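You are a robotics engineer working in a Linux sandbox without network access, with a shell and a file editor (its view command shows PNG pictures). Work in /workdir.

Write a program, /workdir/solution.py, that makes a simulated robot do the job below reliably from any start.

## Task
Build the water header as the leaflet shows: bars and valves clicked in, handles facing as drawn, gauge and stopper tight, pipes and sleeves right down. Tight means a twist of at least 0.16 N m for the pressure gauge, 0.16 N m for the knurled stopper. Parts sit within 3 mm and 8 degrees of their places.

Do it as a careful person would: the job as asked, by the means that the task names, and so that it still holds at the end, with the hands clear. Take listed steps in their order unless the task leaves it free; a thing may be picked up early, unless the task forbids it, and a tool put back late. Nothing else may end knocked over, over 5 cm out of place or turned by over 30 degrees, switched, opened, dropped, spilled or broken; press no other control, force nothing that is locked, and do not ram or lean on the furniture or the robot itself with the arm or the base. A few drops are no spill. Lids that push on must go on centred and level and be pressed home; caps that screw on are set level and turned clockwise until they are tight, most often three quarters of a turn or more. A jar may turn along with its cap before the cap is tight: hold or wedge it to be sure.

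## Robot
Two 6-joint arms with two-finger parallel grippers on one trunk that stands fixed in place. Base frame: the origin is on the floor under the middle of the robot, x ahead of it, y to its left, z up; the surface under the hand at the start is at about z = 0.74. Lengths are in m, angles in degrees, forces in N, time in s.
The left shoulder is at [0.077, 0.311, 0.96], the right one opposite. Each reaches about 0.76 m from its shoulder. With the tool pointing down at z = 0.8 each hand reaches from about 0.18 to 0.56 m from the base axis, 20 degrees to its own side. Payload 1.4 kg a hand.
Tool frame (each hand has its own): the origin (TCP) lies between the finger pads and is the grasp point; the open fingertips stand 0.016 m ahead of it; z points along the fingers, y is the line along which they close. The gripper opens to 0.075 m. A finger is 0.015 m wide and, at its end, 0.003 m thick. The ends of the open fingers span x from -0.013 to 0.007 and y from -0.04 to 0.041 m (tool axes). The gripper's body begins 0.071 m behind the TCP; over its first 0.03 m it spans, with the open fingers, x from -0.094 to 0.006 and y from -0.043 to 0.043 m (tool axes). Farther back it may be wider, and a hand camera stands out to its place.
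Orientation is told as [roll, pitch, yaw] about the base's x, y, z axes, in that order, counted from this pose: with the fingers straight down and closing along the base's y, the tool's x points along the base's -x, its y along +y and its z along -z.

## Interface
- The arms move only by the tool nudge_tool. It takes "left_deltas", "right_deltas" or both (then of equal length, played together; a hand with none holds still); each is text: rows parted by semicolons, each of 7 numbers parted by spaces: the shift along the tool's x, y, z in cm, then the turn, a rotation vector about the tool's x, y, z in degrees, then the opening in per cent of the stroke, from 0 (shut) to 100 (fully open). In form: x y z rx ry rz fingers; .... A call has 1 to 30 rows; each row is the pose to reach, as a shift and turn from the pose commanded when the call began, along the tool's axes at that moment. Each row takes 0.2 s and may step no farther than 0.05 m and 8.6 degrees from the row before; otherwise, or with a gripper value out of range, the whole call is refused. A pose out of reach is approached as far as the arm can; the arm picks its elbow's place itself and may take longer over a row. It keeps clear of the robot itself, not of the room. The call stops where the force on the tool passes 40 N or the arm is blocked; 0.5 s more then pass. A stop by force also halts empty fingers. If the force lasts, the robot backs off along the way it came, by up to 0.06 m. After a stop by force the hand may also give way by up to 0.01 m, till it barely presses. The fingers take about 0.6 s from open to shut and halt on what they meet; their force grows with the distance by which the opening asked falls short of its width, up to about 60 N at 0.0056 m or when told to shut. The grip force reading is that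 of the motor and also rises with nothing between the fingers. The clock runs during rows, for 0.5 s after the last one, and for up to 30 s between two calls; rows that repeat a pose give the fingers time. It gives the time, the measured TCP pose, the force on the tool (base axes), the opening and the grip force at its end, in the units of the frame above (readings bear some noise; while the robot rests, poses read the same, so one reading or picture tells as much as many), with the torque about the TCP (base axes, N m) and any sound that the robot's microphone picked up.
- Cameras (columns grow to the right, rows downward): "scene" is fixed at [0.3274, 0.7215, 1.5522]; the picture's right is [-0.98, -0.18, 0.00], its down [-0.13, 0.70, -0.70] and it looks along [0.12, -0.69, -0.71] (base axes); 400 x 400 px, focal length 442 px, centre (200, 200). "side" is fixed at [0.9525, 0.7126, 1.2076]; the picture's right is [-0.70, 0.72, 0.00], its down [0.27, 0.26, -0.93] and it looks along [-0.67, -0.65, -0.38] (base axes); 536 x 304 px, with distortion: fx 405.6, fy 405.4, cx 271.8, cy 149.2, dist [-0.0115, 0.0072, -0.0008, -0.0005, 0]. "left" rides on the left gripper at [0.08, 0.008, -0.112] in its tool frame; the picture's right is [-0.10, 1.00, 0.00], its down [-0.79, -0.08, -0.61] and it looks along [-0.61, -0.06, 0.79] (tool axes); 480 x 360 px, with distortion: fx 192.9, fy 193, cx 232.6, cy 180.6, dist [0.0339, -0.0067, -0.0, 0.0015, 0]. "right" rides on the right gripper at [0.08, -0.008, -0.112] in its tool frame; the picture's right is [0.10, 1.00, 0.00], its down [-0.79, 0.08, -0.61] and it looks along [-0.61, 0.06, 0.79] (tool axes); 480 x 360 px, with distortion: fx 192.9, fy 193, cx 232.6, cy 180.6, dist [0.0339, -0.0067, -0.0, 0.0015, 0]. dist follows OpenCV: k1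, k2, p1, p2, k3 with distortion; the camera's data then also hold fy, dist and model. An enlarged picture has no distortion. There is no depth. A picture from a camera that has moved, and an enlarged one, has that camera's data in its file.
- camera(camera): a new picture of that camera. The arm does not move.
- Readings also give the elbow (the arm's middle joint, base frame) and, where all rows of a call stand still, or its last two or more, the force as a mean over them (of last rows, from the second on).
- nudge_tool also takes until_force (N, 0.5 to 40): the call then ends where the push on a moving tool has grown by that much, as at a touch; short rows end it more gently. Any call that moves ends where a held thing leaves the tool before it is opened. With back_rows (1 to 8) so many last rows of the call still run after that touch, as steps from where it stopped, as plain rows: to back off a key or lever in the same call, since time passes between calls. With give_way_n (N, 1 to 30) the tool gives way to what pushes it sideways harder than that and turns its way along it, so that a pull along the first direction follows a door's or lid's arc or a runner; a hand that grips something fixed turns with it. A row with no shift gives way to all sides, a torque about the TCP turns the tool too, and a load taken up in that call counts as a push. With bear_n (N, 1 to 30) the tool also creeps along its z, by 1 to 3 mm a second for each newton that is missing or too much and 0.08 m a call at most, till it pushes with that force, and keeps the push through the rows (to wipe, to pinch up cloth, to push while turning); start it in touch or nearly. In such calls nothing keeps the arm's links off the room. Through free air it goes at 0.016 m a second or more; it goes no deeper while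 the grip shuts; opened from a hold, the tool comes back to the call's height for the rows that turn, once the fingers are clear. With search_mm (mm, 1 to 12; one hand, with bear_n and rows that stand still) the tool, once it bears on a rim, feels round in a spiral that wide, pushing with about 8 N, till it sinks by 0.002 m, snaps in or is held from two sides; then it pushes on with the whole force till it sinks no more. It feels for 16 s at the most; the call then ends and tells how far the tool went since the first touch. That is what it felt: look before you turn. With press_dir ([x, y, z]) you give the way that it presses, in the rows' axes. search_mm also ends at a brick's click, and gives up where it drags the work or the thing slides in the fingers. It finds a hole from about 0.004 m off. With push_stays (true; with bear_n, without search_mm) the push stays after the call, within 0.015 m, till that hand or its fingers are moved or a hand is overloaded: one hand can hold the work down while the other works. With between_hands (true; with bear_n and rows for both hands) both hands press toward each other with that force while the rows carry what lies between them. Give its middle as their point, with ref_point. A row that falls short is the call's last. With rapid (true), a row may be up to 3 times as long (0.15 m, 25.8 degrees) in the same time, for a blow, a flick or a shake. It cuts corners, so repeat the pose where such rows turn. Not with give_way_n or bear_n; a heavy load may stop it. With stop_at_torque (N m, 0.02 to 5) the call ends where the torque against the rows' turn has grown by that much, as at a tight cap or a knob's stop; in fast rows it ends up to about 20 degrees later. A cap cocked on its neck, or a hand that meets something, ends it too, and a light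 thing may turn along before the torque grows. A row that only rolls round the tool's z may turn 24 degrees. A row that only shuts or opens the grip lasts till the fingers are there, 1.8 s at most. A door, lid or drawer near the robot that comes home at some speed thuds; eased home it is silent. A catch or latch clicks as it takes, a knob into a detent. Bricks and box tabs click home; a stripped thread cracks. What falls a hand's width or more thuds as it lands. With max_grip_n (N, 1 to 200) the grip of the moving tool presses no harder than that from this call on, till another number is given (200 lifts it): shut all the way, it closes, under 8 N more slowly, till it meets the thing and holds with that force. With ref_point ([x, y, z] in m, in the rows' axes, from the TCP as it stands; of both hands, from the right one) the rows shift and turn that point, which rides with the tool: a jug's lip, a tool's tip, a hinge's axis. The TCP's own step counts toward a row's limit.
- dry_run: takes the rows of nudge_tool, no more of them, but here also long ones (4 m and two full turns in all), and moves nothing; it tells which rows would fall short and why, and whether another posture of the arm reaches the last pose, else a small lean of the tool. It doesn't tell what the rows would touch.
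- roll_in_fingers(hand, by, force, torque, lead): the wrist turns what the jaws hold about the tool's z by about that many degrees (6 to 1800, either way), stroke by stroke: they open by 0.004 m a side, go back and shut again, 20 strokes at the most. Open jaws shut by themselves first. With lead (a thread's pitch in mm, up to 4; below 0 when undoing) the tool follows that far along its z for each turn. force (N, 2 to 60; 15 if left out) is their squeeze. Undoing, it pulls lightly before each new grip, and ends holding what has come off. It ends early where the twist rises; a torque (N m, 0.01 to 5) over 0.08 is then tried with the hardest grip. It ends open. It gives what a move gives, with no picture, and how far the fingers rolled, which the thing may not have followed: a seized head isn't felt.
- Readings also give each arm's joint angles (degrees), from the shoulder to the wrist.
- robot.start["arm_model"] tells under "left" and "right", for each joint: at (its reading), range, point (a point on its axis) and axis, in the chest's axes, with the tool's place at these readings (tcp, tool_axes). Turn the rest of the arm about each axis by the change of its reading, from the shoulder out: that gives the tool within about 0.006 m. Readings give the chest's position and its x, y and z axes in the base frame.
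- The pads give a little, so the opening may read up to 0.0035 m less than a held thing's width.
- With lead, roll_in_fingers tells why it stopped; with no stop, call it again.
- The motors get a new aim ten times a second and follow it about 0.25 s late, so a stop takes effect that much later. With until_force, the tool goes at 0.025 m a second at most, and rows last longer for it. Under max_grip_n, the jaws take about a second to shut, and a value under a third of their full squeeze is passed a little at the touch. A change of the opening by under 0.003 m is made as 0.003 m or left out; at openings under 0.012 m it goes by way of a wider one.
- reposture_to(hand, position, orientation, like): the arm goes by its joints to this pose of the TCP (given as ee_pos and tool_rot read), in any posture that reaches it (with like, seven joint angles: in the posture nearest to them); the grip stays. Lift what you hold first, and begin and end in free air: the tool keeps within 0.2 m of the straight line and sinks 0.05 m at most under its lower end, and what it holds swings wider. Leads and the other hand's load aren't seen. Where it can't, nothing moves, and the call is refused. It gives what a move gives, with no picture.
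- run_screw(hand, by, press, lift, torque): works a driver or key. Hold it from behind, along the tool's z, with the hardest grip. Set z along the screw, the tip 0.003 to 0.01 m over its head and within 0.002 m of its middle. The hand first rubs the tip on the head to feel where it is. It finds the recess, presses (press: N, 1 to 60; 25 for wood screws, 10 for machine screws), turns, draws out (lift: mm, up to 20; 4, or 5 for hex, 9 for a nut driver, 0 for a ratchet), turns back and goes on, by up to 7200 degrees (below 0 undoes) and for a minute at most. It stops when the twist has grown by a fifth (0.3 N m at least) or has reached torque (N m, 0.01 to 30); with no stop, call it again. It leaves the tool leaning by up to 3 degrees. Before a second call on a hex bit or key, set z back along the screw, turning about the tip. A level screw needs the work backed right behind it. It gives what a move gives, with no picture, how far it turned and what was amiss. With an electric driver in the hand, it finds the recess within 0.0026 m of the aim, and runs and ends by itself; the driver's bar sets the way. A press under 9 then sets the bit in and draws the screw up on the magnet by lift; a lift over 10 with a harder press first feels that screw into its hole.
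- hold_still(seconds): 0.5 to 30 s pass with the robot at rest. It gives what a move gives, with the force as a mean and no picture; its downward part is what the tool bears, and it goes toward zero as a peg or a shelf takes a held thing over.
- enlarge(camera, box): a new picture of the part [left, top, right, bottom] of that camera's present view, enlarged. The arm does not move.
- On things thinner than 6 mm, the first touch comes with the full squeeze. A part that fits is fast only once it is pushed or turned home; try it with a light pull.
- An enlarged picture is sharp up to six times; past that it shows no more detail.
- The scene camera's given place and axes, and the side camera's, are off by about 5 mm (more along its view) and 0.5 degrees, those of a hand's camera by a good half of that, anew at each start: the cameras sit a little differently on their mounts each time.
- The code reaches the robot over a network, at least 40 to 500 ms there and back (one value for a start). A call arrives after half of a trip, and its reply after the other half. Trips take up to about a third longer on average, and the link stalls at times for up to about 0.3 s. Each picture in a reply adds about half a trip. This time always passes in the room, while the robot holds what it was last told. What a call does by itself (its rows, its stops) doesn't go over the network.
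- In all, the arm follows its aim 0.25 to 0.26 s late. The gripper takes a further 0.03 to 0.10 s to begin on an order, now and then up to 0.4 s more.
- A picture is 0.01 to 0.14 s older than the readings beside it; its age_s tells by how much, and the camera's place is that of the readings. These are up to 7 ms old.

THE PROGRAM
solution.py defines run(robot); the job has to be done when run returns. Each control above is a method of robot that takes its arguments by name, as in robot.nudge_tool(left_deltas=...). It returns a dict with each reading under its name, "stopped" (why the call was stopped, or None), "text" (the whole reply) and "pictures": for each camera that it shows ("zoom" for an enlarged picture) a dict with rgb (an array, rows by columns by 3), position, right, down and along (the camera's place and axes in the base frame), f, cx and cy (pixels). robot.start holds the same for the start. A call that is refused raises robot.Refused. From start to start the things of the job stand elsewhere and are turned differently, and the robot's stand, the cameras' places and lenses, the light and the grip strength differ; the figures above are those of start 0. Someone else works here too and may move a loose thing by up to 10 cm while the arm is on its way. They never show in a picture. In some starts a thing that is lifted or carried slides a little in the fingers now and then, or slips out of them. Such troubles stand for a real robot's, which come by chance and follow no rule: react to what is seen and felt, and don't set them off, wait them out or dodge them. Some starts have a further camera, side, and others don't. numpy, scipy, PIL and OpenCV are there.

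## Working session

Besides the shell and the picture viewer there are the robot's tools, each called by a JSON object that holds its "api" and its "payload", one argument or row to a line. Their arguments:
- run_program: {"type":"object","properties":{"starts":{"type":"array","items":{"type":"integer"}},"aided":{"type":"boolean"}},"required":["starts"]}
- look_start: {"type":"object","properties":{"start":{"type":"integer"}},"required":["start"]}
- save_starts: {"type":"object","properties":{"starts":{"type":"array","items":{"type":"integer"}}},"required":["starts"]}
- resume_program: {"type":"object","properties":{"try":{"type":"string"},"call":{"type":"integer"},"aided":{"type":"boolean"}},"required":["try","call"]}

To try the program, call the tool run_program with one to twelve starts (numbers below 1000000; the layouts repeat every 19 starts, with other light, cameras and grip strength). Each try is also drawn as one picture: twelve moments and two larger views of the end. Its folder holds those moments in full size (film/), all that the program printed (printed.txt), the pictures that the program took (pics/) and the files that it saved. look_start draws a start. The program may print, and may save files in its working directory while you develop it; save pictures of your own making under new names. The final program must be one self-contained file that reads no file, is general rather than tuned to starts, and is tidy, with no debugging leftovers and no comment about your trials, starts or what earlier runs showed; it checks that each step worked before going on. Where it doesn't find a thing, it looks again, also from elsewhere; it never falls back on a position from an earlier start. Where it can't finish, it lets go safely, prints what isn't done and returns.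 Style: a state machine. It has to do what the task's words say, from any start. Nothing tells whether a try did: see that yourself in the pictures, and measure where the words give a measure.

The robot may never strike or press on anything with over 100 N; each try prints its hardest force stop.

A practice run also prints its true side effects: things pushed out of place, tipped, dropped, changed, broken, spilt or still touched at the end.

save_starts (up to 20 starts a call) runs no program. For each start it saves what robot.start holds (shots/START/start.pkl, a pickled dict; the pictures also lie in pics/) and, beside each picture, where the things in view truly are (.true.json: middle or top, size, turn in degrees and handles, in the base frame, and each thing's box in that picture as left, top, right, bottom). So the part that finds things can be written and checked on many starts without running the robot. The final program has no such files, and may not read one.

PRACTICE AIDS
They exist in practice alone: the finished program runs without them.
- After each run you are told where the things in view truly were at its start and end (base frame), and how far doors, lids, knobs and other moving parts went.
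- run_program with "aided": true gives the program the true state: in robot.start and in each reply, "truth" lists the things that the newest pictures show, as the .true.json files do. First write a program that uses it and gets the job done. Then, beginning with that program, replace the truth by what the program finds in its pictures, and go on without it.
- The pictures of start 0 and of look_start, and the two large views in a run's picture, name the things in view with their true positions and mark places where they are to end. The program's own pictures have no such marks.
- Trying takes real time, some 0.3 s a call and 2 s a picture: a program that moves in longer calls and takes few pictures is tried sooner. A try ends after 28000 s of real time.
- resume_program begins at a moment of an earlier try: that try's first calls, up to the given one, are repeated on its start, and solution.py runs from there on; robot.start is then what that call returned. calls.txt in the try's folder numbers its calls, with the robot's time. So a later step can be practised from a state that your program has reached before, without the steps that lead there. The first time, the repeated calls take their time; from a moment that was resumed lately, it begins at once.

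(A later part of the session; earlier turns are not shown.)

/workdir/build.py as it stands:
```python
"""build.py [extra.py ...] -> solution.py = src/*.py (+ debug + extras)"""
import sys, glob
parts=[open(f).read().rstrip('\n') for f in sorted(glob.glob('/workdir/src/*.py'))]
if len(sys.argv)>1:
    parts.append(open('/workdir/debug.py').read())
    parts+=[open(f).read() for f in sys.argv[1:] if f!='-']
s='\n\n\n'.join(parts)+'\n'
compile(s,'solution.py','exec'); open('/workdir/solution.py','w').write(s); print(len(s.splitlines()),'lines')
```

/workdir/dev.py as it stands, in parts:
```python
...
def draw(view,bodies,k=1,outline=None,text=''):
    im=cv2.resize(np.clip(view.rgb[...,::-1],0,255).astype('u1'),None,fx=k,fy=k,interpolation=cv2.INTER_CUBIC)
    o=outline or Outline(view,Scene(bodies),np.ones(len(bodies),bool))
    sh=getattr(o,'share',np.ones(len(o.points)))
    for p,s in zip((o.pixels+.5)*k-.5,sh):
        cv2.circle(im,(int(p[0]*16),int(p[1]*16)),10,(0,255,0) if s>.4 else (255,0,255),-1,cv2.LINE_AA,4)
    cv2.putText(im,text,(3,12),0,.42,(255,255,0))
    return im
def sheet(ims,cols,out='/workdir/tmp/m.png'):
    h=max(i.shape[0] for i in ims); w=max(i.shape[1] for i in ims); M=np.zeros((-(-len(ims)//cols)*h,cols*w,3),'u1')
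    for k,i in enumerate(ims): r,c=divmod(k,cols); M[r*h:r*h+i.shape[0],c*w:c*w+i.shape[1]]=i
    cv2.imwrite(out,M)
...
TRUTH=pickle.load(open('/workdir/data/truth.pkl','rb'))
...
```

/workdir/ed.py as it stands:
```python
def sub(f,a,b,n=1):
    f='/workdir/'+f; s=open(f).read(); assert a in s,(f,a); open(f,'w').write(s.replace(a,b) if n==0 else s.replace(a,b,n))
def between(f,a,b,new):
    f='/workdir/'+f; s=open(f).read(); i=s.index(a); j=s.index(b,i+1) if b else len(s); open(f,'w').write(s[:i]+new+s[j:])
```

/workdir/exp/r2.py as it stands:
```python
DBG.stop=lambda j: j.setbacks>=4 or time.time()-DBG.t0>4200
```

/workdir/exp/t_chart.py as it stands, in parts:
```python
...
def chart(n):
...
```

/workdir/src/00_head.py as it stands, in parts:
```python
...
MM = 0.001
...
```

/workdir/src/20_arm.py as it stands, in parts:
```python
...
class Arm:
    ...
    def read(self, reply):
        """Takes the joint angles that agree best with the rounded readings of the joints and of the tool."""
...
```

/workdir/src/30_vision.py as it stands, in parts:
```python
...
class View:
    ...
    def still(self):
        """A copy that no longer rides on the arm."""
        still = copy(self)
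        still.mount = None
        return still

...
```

View /workdir/tmp/m.png

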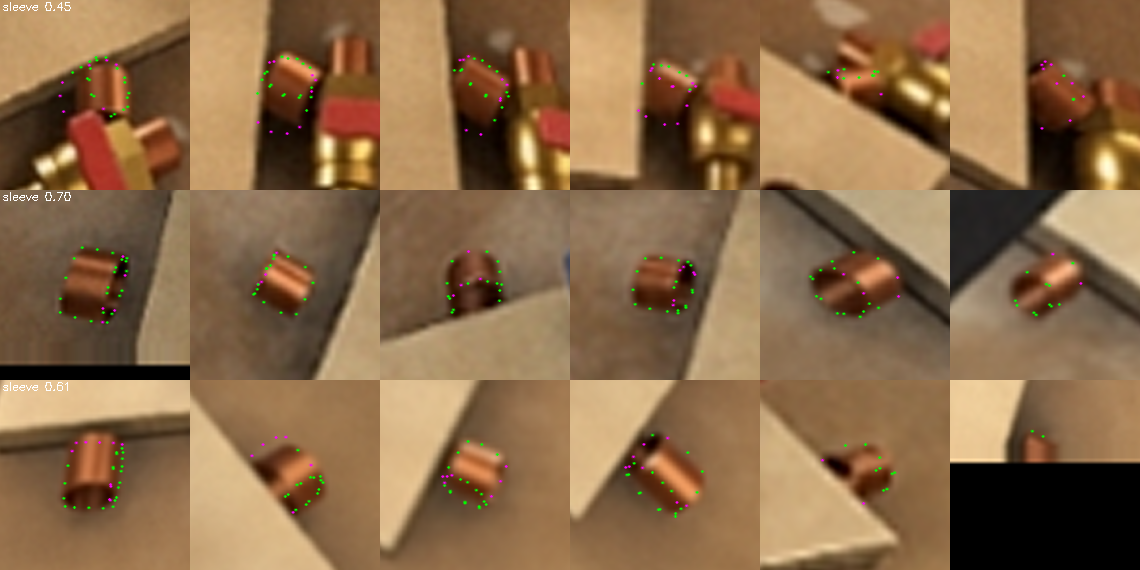

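```bash
cd /workdir; cat > tmp/v11.py <<'EOF'
exec(open('/workdir/exp/t_chart.py').read().split("if __name__")[0])
c,S=chart(14)
print([(t['name'],[round(x*1e3) for x in t['centre']],round(t['tilt'])) for t in TRUTH[14] if 'sleeve' in t['name']])
print([(b.name,(b.middle/MM).round(),round(float(b.quality),2)) for b in c.things if b.name=='sleeve'])
sheet([np.ascontiguousarray(draw(S[i].still(),c.things[2:],1.3)[::-1,::-1]) for i in (12,13,14,16)],2)
EOF
python tmp/v11.py
```

```text
14 30 ba52 ba50 pi66 pi64 pi53 pi53 pi50 ga57 st70 va51 va52 va49 va42 va39 sl35 sl37 sl32 sl27
14      MISSING ['sleeve'] 
[('copper sleeve', [342, -488, 748], 0), ('copper sleeve', [330, -401, 764], 0), ('copper sleeve', [329, -351, 764], 0), ('copper sleeve', [328, -301, 764], 0), ('copper sleeve', [347, -205, 749], 90)]
[('sleeve', array([ 328., -349.,  764.]), 0.35), ('sleeve', array([ 345., -202.,  750.]), 0.37), ('sleeve', array([ 327., -299.,  764.]), 0.32), ('sleeve', array([ 329., -398.,  764.]), 0.27)]
```

View /workdir/tmp/m.png

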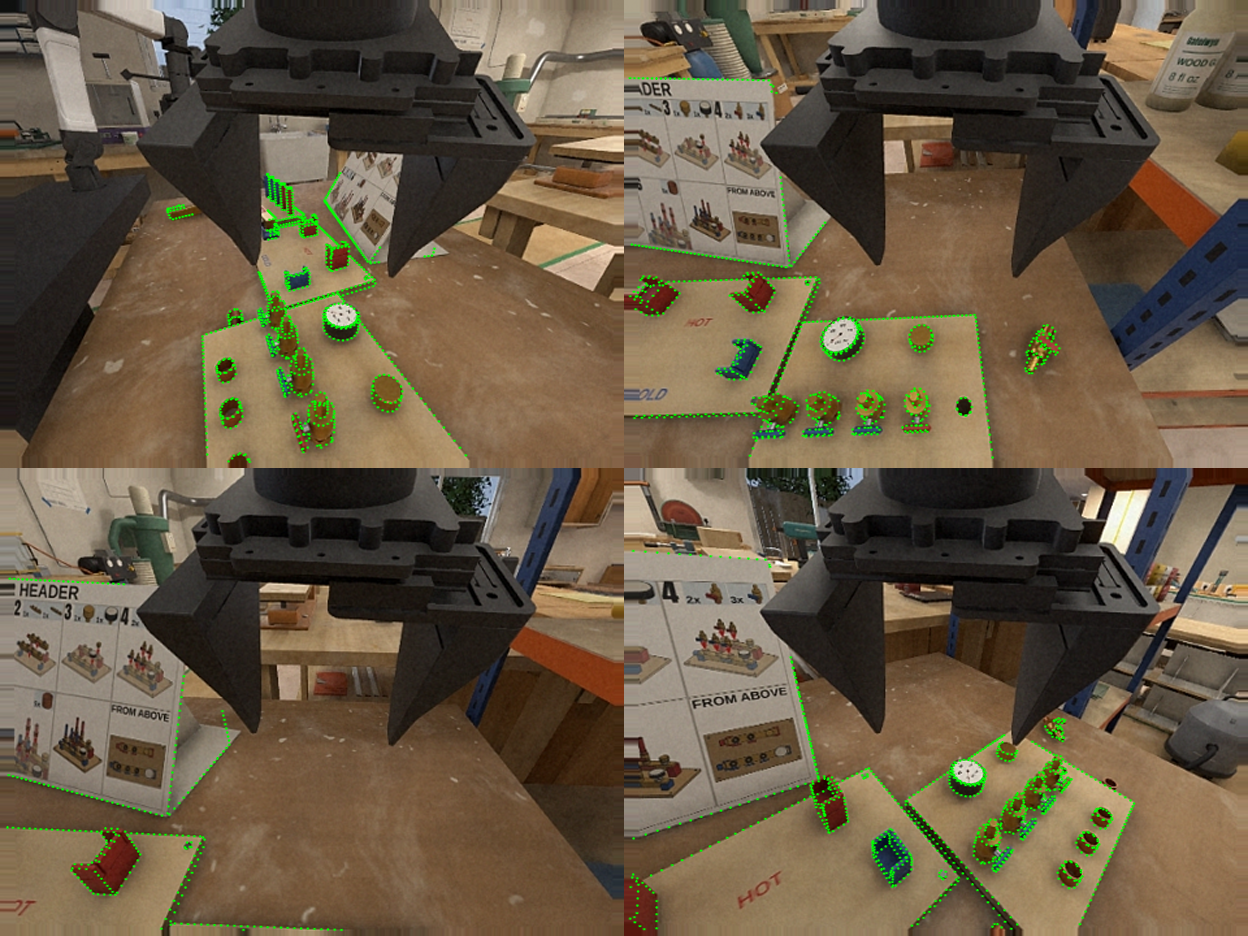

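```bash
cd /workdir; ./T exp/t_chart.py 13 8 | cut -c1-200; timeout 400 ./T exp/t_mock.py 8 1; echo 'DBG.stop=lambda j: j.setbacks>=6 or time.time()-DBG.t0>4500' > exp/r2.py; python build.py exp/r2.py
```

```text
8 41 ba31 ba27 pi55 pi52 pi34 pi31 pi23 ga43 va35 va35 st45 va34 va30 sl31 sl34 va19 sl25 sl25 sl26
8      MISSING [] cold bar e3 dz0 tilt 68/70 q0.31; blue valve e4 dz2 tilt 37/35 q0.19
13 27 ba40 ba39 pi70 pi69 pi58 pi54 pi60 ga56 va52 va42 va38 va40 va32 st43 sl36 sl35 sl34 sl34 sl23
13      MISSING [] 
setback: the fingers don't get round the cold bar
setback: the fingers don't get round the blue valve
the header is built
setback: the fingers don't get round the gauge
the header is built
1 done 19 setbacks 1 sim 1558 real 85
8 done 19 setbacks 2 sim 1431 real 63
2942 lines
```

{"api": "run_program", "payload": {
  "starts": [46,39,52,62],
  "aided": true
}}

```text
start 46: the program ran to its end; ended at 2994 s after 1805 calls; force stops 0; side effects: none; picture: runs/044_start46/film.png
truly, at the start (base frame, m): blue pipe stub middle [0.49, 0.508, 0.796], turned -78.0 degrees; copper sleeve middle [0.475, -0.32, 0.764], turned -90.0 degrees; blue pipe stub middle [0.5, 0.459, 0.796], turned -78.0 degrees; copper sleeve middle [0.475, -0.27, 0.764], turned -90.0 degrees; blue pipe stub middle [0.511, 0.41, 0.796], turned -78.0 degrees; copper sleeve middle [0.475, -0.22, 0.764], turned -90.0 degrees; red pipe stub middle [0.521, 0.361, 0.796], turned -78.0 degrees; copper sleeve middle [0.475, -0.17, 0.764], turned -90.0 degrees; red pipe stub middle [0.532, 0.313, 0.796], turned -78.0 degrees; copper sleeve middle [0.475, -0.12, 0.764], turned -90.0 degrees; cold water bar middle [0.299, 0.265, 0.76], turned 153.0 degrees; blue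 handled valve middle [0.586, -0.062, 0.768], turned -159.0 degrees; blue handled valve middle [0.544, -0.17, 0.778], turned -90.0 degrees; blue handled valve middle [0.544, -0.22, 0.778], turned -90.0 degrees; hot water bar middle [0.437, 0.396, 0.777], turned -78.0 degrees; red handled valve middle [0.544, -0.27, 0.778], turned -90.0 degrees
truly, at the end (base frame, m): blue pipe stub middle [0.512, 0.068, 0.878], turned -92.0 degrees; copper sleeve middle [0.51, 0.17, 0.846], turned -28.0 degrees; blue pipe stub middle [0.51, 0.17, 0.878], turned 165.0 degrees; copper sleeve middle [0.51, 0.12, 0.846], turned -46.0 degrees; blue pipe stub middle [0.511, 0.12, 0.878], turned -108.0 degrees; copper sleeve middle [0.51, 0.069, 0.846], turned -58.0 degrees; red pipe stub middle [0.601, 0.095, 0.898], turned -107.0 degrees; copper sleeve middle [0.601, 0.094, 0.866], turned -59.0 degrees; red pipe stub middle [0.603, 0.145, 0.898], turned -122.0 degrees; copper sleeve middle [0.603, 0.144, 0.866], turned -61.0 degrees; cold water bar middle [0.51, 0.098, 0.783], turned -90.0 degrees; blue handled valve middle [0.505, 0.069, 0.824], turned -91.0 degrees; blue handled valve middle [0.504, 0.17, 0.824], turned -90.0 degrees; blue handled valve middle [0.504, 0.12, 0.824], turned -91.0 degrees; hot water bar middle [0.602, 0.098, 0.803], turned -90.0 degrees; red handled valve middle [0.596, 0.145, 0.844], turned -90.0 degrees
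setback: the stopper is no longer between the fingers
setback: the right arm was stopped on its way
setback: the fingers didn't close on the red valve as they should
the header is built

start 39: the program crashed; ended at 2601 s after 1790 calls; force stops 0; side effects: none; picture: runs/044_start39/film.png
truly, at the start (base frame, m): blue pipe stub middle [0.575, 0.45, 0.796], turned -90.0 degrees; copper sleeve middle [0.444, -0.407, 0.749], turned -28.0 degrees; blue pipe stub middle [0.575, 0.4, 0.796], turned -90.0 degrees; copper sleeve middle [0.425, -0.32, 0.764], turned -90.0 degrees; blue pipe stub middle [0.575, 0.35, 0.796], turned -90.0 degrees; copper sleeve middle [0.425, -0.27, 0.764], turned -90.0 degrees; red pipe stub middle [0.575, 0.3, 0.796], turned -90.0 degrees; copper sleeve middle [0.425, -0.22, 0.764], turned -90.0 degrees; red pipe stub middle [0.575, 0.25, 0.796], turned -90.0 degrees; copper sleeve middle [0.468, -0.128, 0.748], turned 88.0 degrees; cold water bar middle [0.352, 0.253, 0.754], turned 113.0 degrees; blue handled valve middle [0.494, -0.17, 0.778], turned -90.0 degrees; blue handled valve middle [0.494, -0.22, 0.778], turned -90.0 degrees; blue handled valve middle [0.494, -0.27, 0.778], turned -90.0 degrees; hot water bar middle [0.497, 0.173, 0.768], turned 105.0 degrees; red handled valve middle [0.494, -0.32, 0.778], turned -90.0 degrees
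truly, at the end (base frame, m): blue pipe stub middle [0.459, 0.07, 0.878], turned -165.0 degrees; copper sleeve middle [0.444, -0.407, 0.749], turned -28.0 degrees; blue pipe stub middle [0.46, 0.119, 0.878], turned 176.0 degrees; copper sleeve middle [0.551, 0.044, 0.866], turned -64.0 degrees; blue pipe stub middle [0.46, 0.02, 0.878], turned -150.0 degrees; copper sleeve middle [0.459, 0.071, 0.846], turned -43.0 degrees; red pipe stub middle [0.552, 0.094, 0.898], turned -105.0 degrees; copper sleeve middle [0.46, 0.119, 0.846], turned -47.0 degrees; red pipe stub middle [0.552, 0.045, 0.898], turned -92.0 degrees; copper sleeve middle [0.553, 0.094, 0.866], turned 64.0 degrees; cold water bar middle [0.46, 0.048, 0.783], turned -90.0 degrees; blue handled valve middle [0.454, 0.12, 0.824], turned -91.0 degrees; blue handled valve middle [0.454, 0.02, 0.824], turned -90.0 degrees; blue handled valve middle [0.454, 0.07, 0.824], turned -90.0 degrees; hot water bar middle [0.552, 0.048, 0.803], turned -90.0 degrees; red handled valve middle [0.546, 0.095, 0.844], turned -90.0 degrees
setback: the fingers don't get round the cold bar
Traceback (most recent call last):
  File "solution.py", line 2934, in run
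    while job.state is not State.DONE and not (DBG.stop and DBG.stop(job)): job.step()
                                                                            ~~~~~~~~^^
  File "solution.py", line 2927, in _dstep
    _step(self)
    ~~~~~^^^^^^
  File "solution.py", line 2590, in step
    self.state = getattr(self, "on_" + self.state.name.lower())()
                 ~~~~~~~~~~~~~~~~~~~~~~~~~~~~~~~~~~~~~~~~~~~~~~^^
  File "solution.py", line 2674, in on_survey
    self.find_furniture(views)
    ~~~~~~~~~~~~~~~~~~~^^^^^^^
  File "solution.py", line 2149, in find_furniture
    body.shape = PIPE_TRAY if shape is FULL_PIPE_TRAY else shape
    ^^^^^^^^^^
AttributeError: 'NoneType' object has no attribute 'shape' and no __dict__ for setting new attributes

start 52: the program crashed; ended at 1776 s after 1304 calls; force stops 1, the hardest at 40 N; side effects: none; picture: runs/044_start52/film.png
truly, at the start (base frame, m): blue pipe stub middle [0.526, 0.352, 0.796], turned -84.0 degrees; copper sleeve middle [0.342, -0.488, 0.748], turned 176.0 degrees; blue pipe stub middle [0.532, 0.302, 0.796], turned -84.0 degrees; copper sleeve middle [0.33, -0.401, 0.764], turned -89.0 degrees; blue pipe stub middle [0.538, 0.253, 0.796], turned -84.0 degrees; copper sleeve middle [0.329, -0.351, 0.764], turned -89.0 degrees; red pipe stub middle [0.543, 0.203, 0.796], turned -84.0 degrees; copper sleeve middle [0.328, -0.301, 0.764], turned -89.0 degrees; red pipe stub middle [0.549, 0.153, 0.796], turned -84.0 degrees; copper sleeve middle [0.347, -0.205, 0.749], turned 179.0 degrees; cold water bar middle [0.339, 0.316, 0.768], turned -178.0 degrees; blue handled valve middle [0.397, -0.251, 0.778], turned -89.0 degrees; blue handled valve middle [0.397, -0.301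, 0.778], turned -89.0 degrees; blue handled valve middle [0.398, -0.351, 0.778], turned -89.0 degrees; hot water bar middle [0.457, 0.168, 0.77], turned -85.0 degrees; red handled valve middle [0.399, -0.401, 0.778], turned -89.0 degrees
truly, at the end (base frame, m): blue pipe stub middle [0.46, 0.02, 0.878], turned 169.0 degrees; copper sleeve middle [0.46, -0.029, 0.846], turned -42.0 degrees; blue pipe stub middle [0.459, -0.03, 0.878], turned -128.0 degrees; copper sleeve middle [0.551, -0.005, 0.866], turned -2.0 degrees; blue pipe stub middle [0.459, -0.08, 0.878], turned -130.0 degrees; copper sleeve middle [0.552, -0.055, 0.866], turned 1.0 degrees; red pipe stub middle [0.552, -0.055, 0.898], turned -97.0 degrees; copper sleeve middle [0.459, 0.02, 0.846], turned -45.0 degrees; red pipe stub middle [0.552, -0.005, 0.898], turned -129.0 degrees; copper sleeve middle [0.259, -0.001, 0.749], turned 154.0 degrees; cold water bar middle [0.46, -0.052, 0.783], turned -90.0 degrees; blue handled valve middle [0.453, -0.03, 0.824], turned -92.0 degrees; blue handled valve middle [0.454, 0.02, 0.824], turned -90.0 degrees; blue handled valve middle [0.453, -0.08, 0.824], turned -90.0 degrees; hot water bar middle [0.552, -0.052, 0.803], turned -90.0 degrees; red handled valve middle [0.546, -0.005, 0.844], turned -90.0 degrees
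setback: the sleeve doesn't show where it should
setback: the left arm was stopped on its way
Traceback (most recent call last):
  File "solution.py", line 2934, in run
    while job.state is not State.DONE and not (DBG.stop and DBG.stop(job)): job.step()
                                                                            ~~~~~~~~^^
  File "solution.py", line 2927, in _dstep
    _step(self)
    ~~~~~^^^^^^
  File "solution.py", line 2590, in step
    self.state = getattr(self, "on_" + self.state.name.lower())()
                 ~~~~~~~~~~~~~~~~~~~~~~~~~~~~~~~~~~~~~~~~~~~~~~^^
  File "solution.py", line 2674, in on_survey
    self.find_furniture(views)
    ~~~~~~~~~~~~~~~~~~~^^^^^^^
  File "solution.py", line 2149, in find_furniture
    body.shape = PIPE_TRAY if shape is FULL_PIPE_TRAY else shape
    ^^^^^^^^^^
AttributeError: 'NoneType' object has no attribute 'shape' and no __dict__ for setting new attributes

start 62: the program ran to its end; ended at 1947 s after 1465 calls; force stops 0; side effects: none; picture: runs/044_start62/film.png
truly, at the start (base frame, m): blue pipe stub middle [0.617, 0.439, 0.796], turned -104.0 degrees; copper sleeve middle [0.432, -0.41, 0.749], turned -178.0 degrees; blue pipe stub middle [0.605, 0.39, 0.796], turned -104.0 degrees; copper sleeve middle [0.425, -0.32, 0.764], turned -90.0 degrees; blue pipe stub middle [0.593, 0.341, 0.796], turned -104.0 degrees; copper sleeve middle [0.425, -0.27, 0.764], turned -90.0 degrees; red pipe stub middle [0.581, 0.293, 0.796], turned -104.0 degrees; copper sleeve middle [0.425, -0.22, 0.764], turned -90.0 degrees; red pipe stub middle [0.57, 0.244, 0.796], turned -104.0 degrees; copper sleeve middle [0.425, -0.17, 0.764], turned -90.0 degrees; cold water bar middle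 [0.396, 0.4, 0.766], turned 29.0 degrees; blue handled valve middle [0.494, -0.17, 0.778], turned -90.0 degrees; blue handled valve middle [0.494, -0.22, 0.778], turned -90.0 degrees; blue handled valve middle [0.494, -0.27, 0.778], turned -90.0 degrees; hot water bar middle [0.521, 0.36, 0.777], turned -104.0 degrees; red handled valve middle [0.494, -0.32, 0.778], turned -90.0 degrees
truly, at the end (base frame, m): blue pipe stub middle [0.46, 0.07, 0.878], turned -121.0 degrees; copper sleeve middle [0.46, 0.02, 0.846], turned 78.0 degrees; blue pipe stub middle [0.46, 0.02, 0.878], turned -132.0 degrees; copper sleeve middle [0.461, 0.12, 0.846], turned -43.0 degrees; blue pipe stub middle [0.461, 0.12, 0.878], turned -134.0 degrees; copper sleeve middle [0.459, 0.07, 0.846], turned -45.0 degrees; red pipe stub middle [0.551, 0.044, 0.898], turned -120.0 degrees; copper sleeve middle [0.551, 0.044, 0.866], turned -59.0 degrees; red pipe stub middle [0.552, 0.095, 0.898], turned -137.0 degrees; copper sleeve middle [0.552, 0.094, 0.866], turned -32.0 degrees; cold water bar middle [0.46, 0.048, 0.783], turned -90.0 degrees; blue handled valve middle [0.454, 0.02, 0.824], turned -90.0 degrees; blue handled valve middle [0.454, 0.12, 0.824], turned -91.0 degrees; blue handled valve middle [0.454, 0.07, 0.824], turned -91.0 degrees; hot water bar middle [0.552, 0.048, 0.803], turned -90.0 degrees; red handled valve middle [0.546, 0.095, 0.844], turned -91.0 degrees
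the header is built
```

```bash
cd /workdir; cp -r src bak/044; cat > tmp/e2.py <<'EOF'
from ed import *
sub('S',"        elif k in('approach','clasp'):","""        elif k=='lane': pass
        elif k=='close_in':
            if 'False' in s: add('CI'+re.sub(r' +',' ',s[14:s.index('mm')]))
        elif k=='right_up':
            if 'False' in s: add('u')
        elif k=='mount': add(re.sub(r' +',' ',s[6:s.index('mm')]))
        elif k in('approach','clasp'):""")
EOF
PYTHONPATH=. python tmp/e2.py; ./S 044_start46 | cut -c1-420
```

```text
== 044_start46 left [ 0.9 -1.9 1.1]  right [2.9 0.4 2.4] 
24 34s r30 SURVEY
  parts cold bar(304 263 760 t71)53 hot bar(441 394 777 t1)42 blue valve(595 -64 769 t35)33 red valve(589 -437 753 t89)34 MISSING []
60 100s r137 INSPECT blue valve(595 -64 769 t35) q 0.33
  parts cold bar(304 263 760 t71)53 gauge(634 -172 767 t1)55 blue valve(554 -172 778 t1)42 red valve(588 -437 753 t89)34 sleeve(483 -123 764 t1)36 blue valve(595 -64 769 t35)45 MISSING []
69 149s blue valve(595 -64 769 t35) r c2.0 w24 53/29>60/55 BENCH:
94 190s hot bar(442 394 776 t1) l c2.8 w24 -4/35>-14/35: . . . v (-.2 .7 d5.0) |F@121 SNAP P14 (.1 .3 d18.5) EX T s.68/1555 (.1 .3 d18.4 r0 -.3 -.1) T
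129 240s cold bar(304 263 760 t70) l c8.6 w24 -140/28>-135/45 BENCH:
152 290s cold bar(308 -68 761 t0) l c1.6 w24 -0/20>-29/20: . . . v (-.2 1.0 d6.7) |F@181 P14 (.0 .1 d17.6) P22 (.0 .1 d17.6) P28 (.0 .1 d17.6) SNAP BLK P34! (.2 .5 d18.7) EX T s.68/1935 (0 .4 d18.6 r.0 .5 -.1) T
199 353s stopper(635 -271 761 t0) r c5.1 w29 60/50>45/50: . . . . v (-.7 -.5 d6.5) |F@238 0:.08 13:.15 13:.12 13:.11 13:.12 13:.14 13:.11 13:.12 13:.10 13:.11 13:.13 13:.10 13:.17 13:.11 13:.13 13:.15 13:.24 17:.19 23:.28 28:.46
383 682s r667 *** SETBACK the stopper is no longer between the fingers
383 682s r667 RECOVER EX T s.64/106 (-.2 -.1 d10.2 r.9 -.8 -.0) T
388 686s stopper(609 29 828 t1) l c0.9 w29 -16/46>-15/45: . |F@405 0:.09 13:.15 13:.22 18:.27 22:.26 28:.34 31:.48 31:.47 EX T s.74/110 (-.1 .2 d9.9 r-1.1 -.8 .0) T
465 824s gauge(634 -171 767 t0) r c0.9 w47 15/35>46/35: CI [-3.2 -0.7 -4.2]  . . . . . . v (.3 -.6 d3.0) |F@519 0:.10 8:.11 8:.11 8:.11 8:.10 8:.12 8:.09 8:.08 8:.08 8:.11 8:.19 11:.15 8:.26 10:.18 8:.20 11:.21 15:.33 16:.25 20:.39 21:.43 EX T s.63/306 (.9 -.2 d10.0 r-.3 -1.5 .0) T
656 1182s red valve(554 -272 778 t0) r c4.9 w24 15/10>-15/10 BENCH: {658  stopped in row 12 (right hand): the held thing left the tool; the commanded pose is now the measured one}
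658 1195s r1149 *** SETBACK the right arm was stopped on its way
658 1195s r1149 RECOVER
658 1195s r1149 SURVEY
  parts red valve(588 -436 753 t90)35 MISSING []
697 1265s red valve(554 -273 778 t0) r c5.4 w24 16/40>45/40 BENCH:
721 1331s red valve(399 159 774 t0) l c0.7 w24 15/30>-15/30: . . . . v (-.1 -.1 d4.3) |F@754 P10 (.1 .0 d9.7) SNAP P18 (.3 .0 d12.8) EX T s.67/351 (.5 .5 d13.1 r.3 .1 .0) T
765 1392s r1360 INSPECT red valve(588 -435 753 t91) q 0.35
  parts red pipe(536 311 797 t1)63 blue pipe(515 410 795 t1)51 red valve(588 -435 757 t90)35 MISSING []
775 1416s red valve(588 -435 757 t90) r c24.8 w16 -32/20>90/10 BENCH:
790 1447s r1402 *** SETBACK the fingers didn't close on the red valve as they should
790 1447s r1402 RECOVER
790 1447s r1402 SURVEY
  parts red valve(586 -435 755 t90)30 MISSING []
826 1513s blue valve(553 -173 778 t0) r c4.7 w24 0/20>30/20 BENCH:
850 1575s blue valve(395 78 774 t0) l c0.4 w24 16/10>-15/10: . . . v (-.6 .1 d5.2) |F@881 P10 (-.4 .6 d9.1) P18 (-.2 .8 d9.1) SNAP P24 (-.4 .9 d13.1) EX T s.55/306 (-.3 .6 d12.8 r.8 .3 .1) T
895 1639s blue valve(554 -222 779 t0) r c3.2 w24 15/45>16/44: . . . . v (.1 -.1 d2.2) P10 (.4 .1 d10.0) |F@935 P10 (.4 .1 d10.1) SNAP P18 (.5 .1 d12.7) EX T s.70/319 (.7 -.1 d12.8 r.2 -.3 -.3) T
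946 1714s blue valve(316 166 774 t0) l c1.0 w24 -90/20>0/20: . . . v (-.2 -.2 d3.3) |F@974 P10 (-.4 -.5 d9.5) P18 (-.4 -.4 d9.6) SNAP P24 (-.5 -.6 d12.3) EX T s.68/314 (-.6 -.1 d12.9 r.1 .3 -1.1) T
988 1781s r1760 INSPECT red valve(586 -435 755 t89) q 0.30
  parts red pipe(526 361 795 t1)64 blue pipe(492 507 795 t1)53 sleeve(483 -123 764 t2)35 sleeve(485 -323 764 t1)34 red valve(591 -435 755 t90)29 MISSING []
998 1808s r1785 SURVEY
  parts red valve(591 -435 753 t90)31 sleeve(484 -222 764 t0)24 MISSING []
1035 1883s r1858 INSPECT red valve(591 -435 753 t90) q 0.31
  parts red pipe(524 360 797 t1)62 sleeve(484 -222 764 t0)24 red valve(588 -435 753 t90)50 MISSING []
1044 1924s red valve(588 -435 753 t90) r c24.8 w16 -70/33>-60/30 BENCH:
1068 1964s red valve(327 -270 753 t91) r c11.7 w11 132/31>45/60 BENCH:
1093 2009s red valve(396 84 774 t1) l c0.9 w24 -30/35>1/35: . . . . v (-.4 .2 d5.2) |F@1127 P10 (-.5 .4 d9.6) SNAP P18 (-.4 .3 d12.5) EX T s.61/334 (-.1 .2 d12.8 r.1 .1 .6) T
1138 2072s red pipe(536 310 796 t0) l c0.9 w16 30/35>-14/34: . . . v (-.4 0 d7.1) |F@1169 P8 (-.1 .1 d19.8) P14 (.2 .1 d19.8) EX T s.83/441 (.3 .1 d19.7 r.0 .2 -.0) T
1180 2134s red pipe(525 359 796 t0) l c2.3 w16 15/40>-16/39: . . . v (-.2 .2 d4.5) |F@1211 P8 (.2 .0 d19.7) P14 (.5 0 d19.7) EX T s.85/447 (.5 .0 d19.8 r0 .1 .0) T
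1222 2194s blue pipe(504 458 795 t1) l c0.9 w16 104/21>-14/19: . . . v (-.2 .3 d4.4) |F@1252 P8 (-.2 .2 d19.9) P14 (-.2 .2 d19.9) EX T s.83/405 (-.1 .3 d19.9 r.0 -.4 .0) T
1263 2260s blue pipe(515 409 795 t0) l c1.2 w16 15/20>-15/20: . . . v (-.2 .1 d3.0) P8 (-.4 .2 d18.9) |F@1301 P8 (.0 .2 d19.7) P14 (-.2 .2 d19.7) u . EX T s.85/424 (.1 .3 d19.8 r-.1 -.5 -.0) T
1315 2331s blue pipe(493 507 795 t0) l c1.1 w16 30/30>1/29: t.42 . . . . v v v (2.6 -2.0 d-15.8) . v v v (3.1 -1.5 d-14.4) . . v v v (2.9 -1.3 d-13.1) . . . . . . . . . v (.4 .3 d6.1) |F@1430 P8 (.4 -.2 d13.4) P14 (.4 -.3 d15.5) P20 (.4 -.3 d19.6) u . u . u . u . EX T s.88/436 (.0 -.3 d19.7 r-.3 .6 -.0) T
1460 2502s blue pipe(519 67 878 t2) r c0.8 w16 31/39>31/39: . |F@1477 P8 (.4 0 d19.7) P14 (.6 .1 d19.7) u . EX T s.86/380 (-.4 .1 d19.6 r.2 .2 .0) T
1491 2547s sleeve(484 -124 763 t2) l c2.8 w19 -44/38>-14/40: . . . . . . v (-.4 -.2 d7.1) |F@1541 EX T s.08/256 (.5 -.3 d80.3 r.3 -.4 .0) T
1547 2626s sleeve(484 -173 763 t0) l c2.8 w19 -44/45>-15/45: . . . . v (-.6 -.1 d12.3) |F@1585 EX T s.07/267 (.0 -.5 d80.4 r-.5 -.4 .0) T
1591 2693s sleeve(485 -323 764 t0) r c3.1 w19 0/55>48/55: . . . . . v (-.9 -1.5 d-.3) ^ . . v (-.3 -.6 d7.8) |F@1647 EX T s.08/205 (.1 -.2 d79.9 r.2 .1 .0) T
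1653 2768s sleeve(485 -273 764 t1) r c2.9 w19 0/50>45/50: . . . . v (-.2 -1.1 d11.5) |F@1689 EX T s.06/198 (-.1 -.1 d80.0 r.1 .1 .0) T
1695 2824s sleeve(484 -223 764 t1) r c2.7 w19 16/45>45/45: . . ^ . . . v (-.7 -.5 d7.6) |F@1733 EX T s.14/250 (-.4 .2 d80.5 r-.1 .7 .0) T
1739 2881s r3010 REVIEW
1747 2902s r3026 review t bar:18.4/0.0/0.70 d bar:18.2/0.0/0.63 opper:10.1/0.0/0.69 gauge:10.0/0.0/0.62 valve:12.9/0.0/0.55 valve:12.8/0.0/0.59 valve:12.8/0.0/0.56 val EX T s.89/293 (.2 -.2 d20.1 r-.2 .4 .0) T
1749 2902s blue pipe(519 65 878 t2) l c0.8 w16 -29/23>-28/23: . |F@1766 P8 (-.2 0 d20.7) P14 (-.1 -.1 d20.7) u . u . u . u . EX T s.88/351 (.1 .5 d19.7 r-.2 -.1 -.0) T
1793 2961s r3114 REVIEW
1801 2980s r3129 review t bar:18.7/0.0/0.67 d bar:18.3/0.0/0.71 opper:10.1/0.0/0.54 gauge:9.9/0.0/0.64 valve:12.8/0.0/0.59 valve:12.7/0.0/0.61 valve:12.8/0.0/0.56 valv EX T s.90/313 (.2 .5 d20.1 r.0 .1 .0) T
1803 2980s r3131 FINISH
1805 2994s r3137 END done 19 of 19
```

```bash
cd /workdir; wc src/*.py; ls runs | tail -20
```

```text
## 02:00 29 Dec: tint BEFORE mount fit (was a bug); lane(); clicks count; right_up; doubted queue; robust find_board/tray
   127    470   3716 src/00_head.py
   269   1585  13357 src/10_solids.py
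    80    638   4526 src/15_shapes.py
   319   2089  15608 src/20_arm.py
    40    321   2442 src/25_colours.py
   304   1969  16490 src/30_vision.py
   207   1338  11861 src/35_finder.py
    73    419   3547 src/40_plan.py
   352   2254  17217 src/42_kinds.py
   266   1547  13121 src/45_cell.py
   154    850   7903 src/50_chart.py
   366   2200  18829 src/60_skills.py
   238   1184  11074 src/70_job.py
  2795  16864 139691 total
035_start34
036_start35
036_start36
036_start37
037_start2
038_start2
039_start2
040_start40
040_start41
040_start46
040_start93
041_start40
043_start40
043_start41
043_start43
043_start93
044_start39
044_start46
044_start52
044_start62
```

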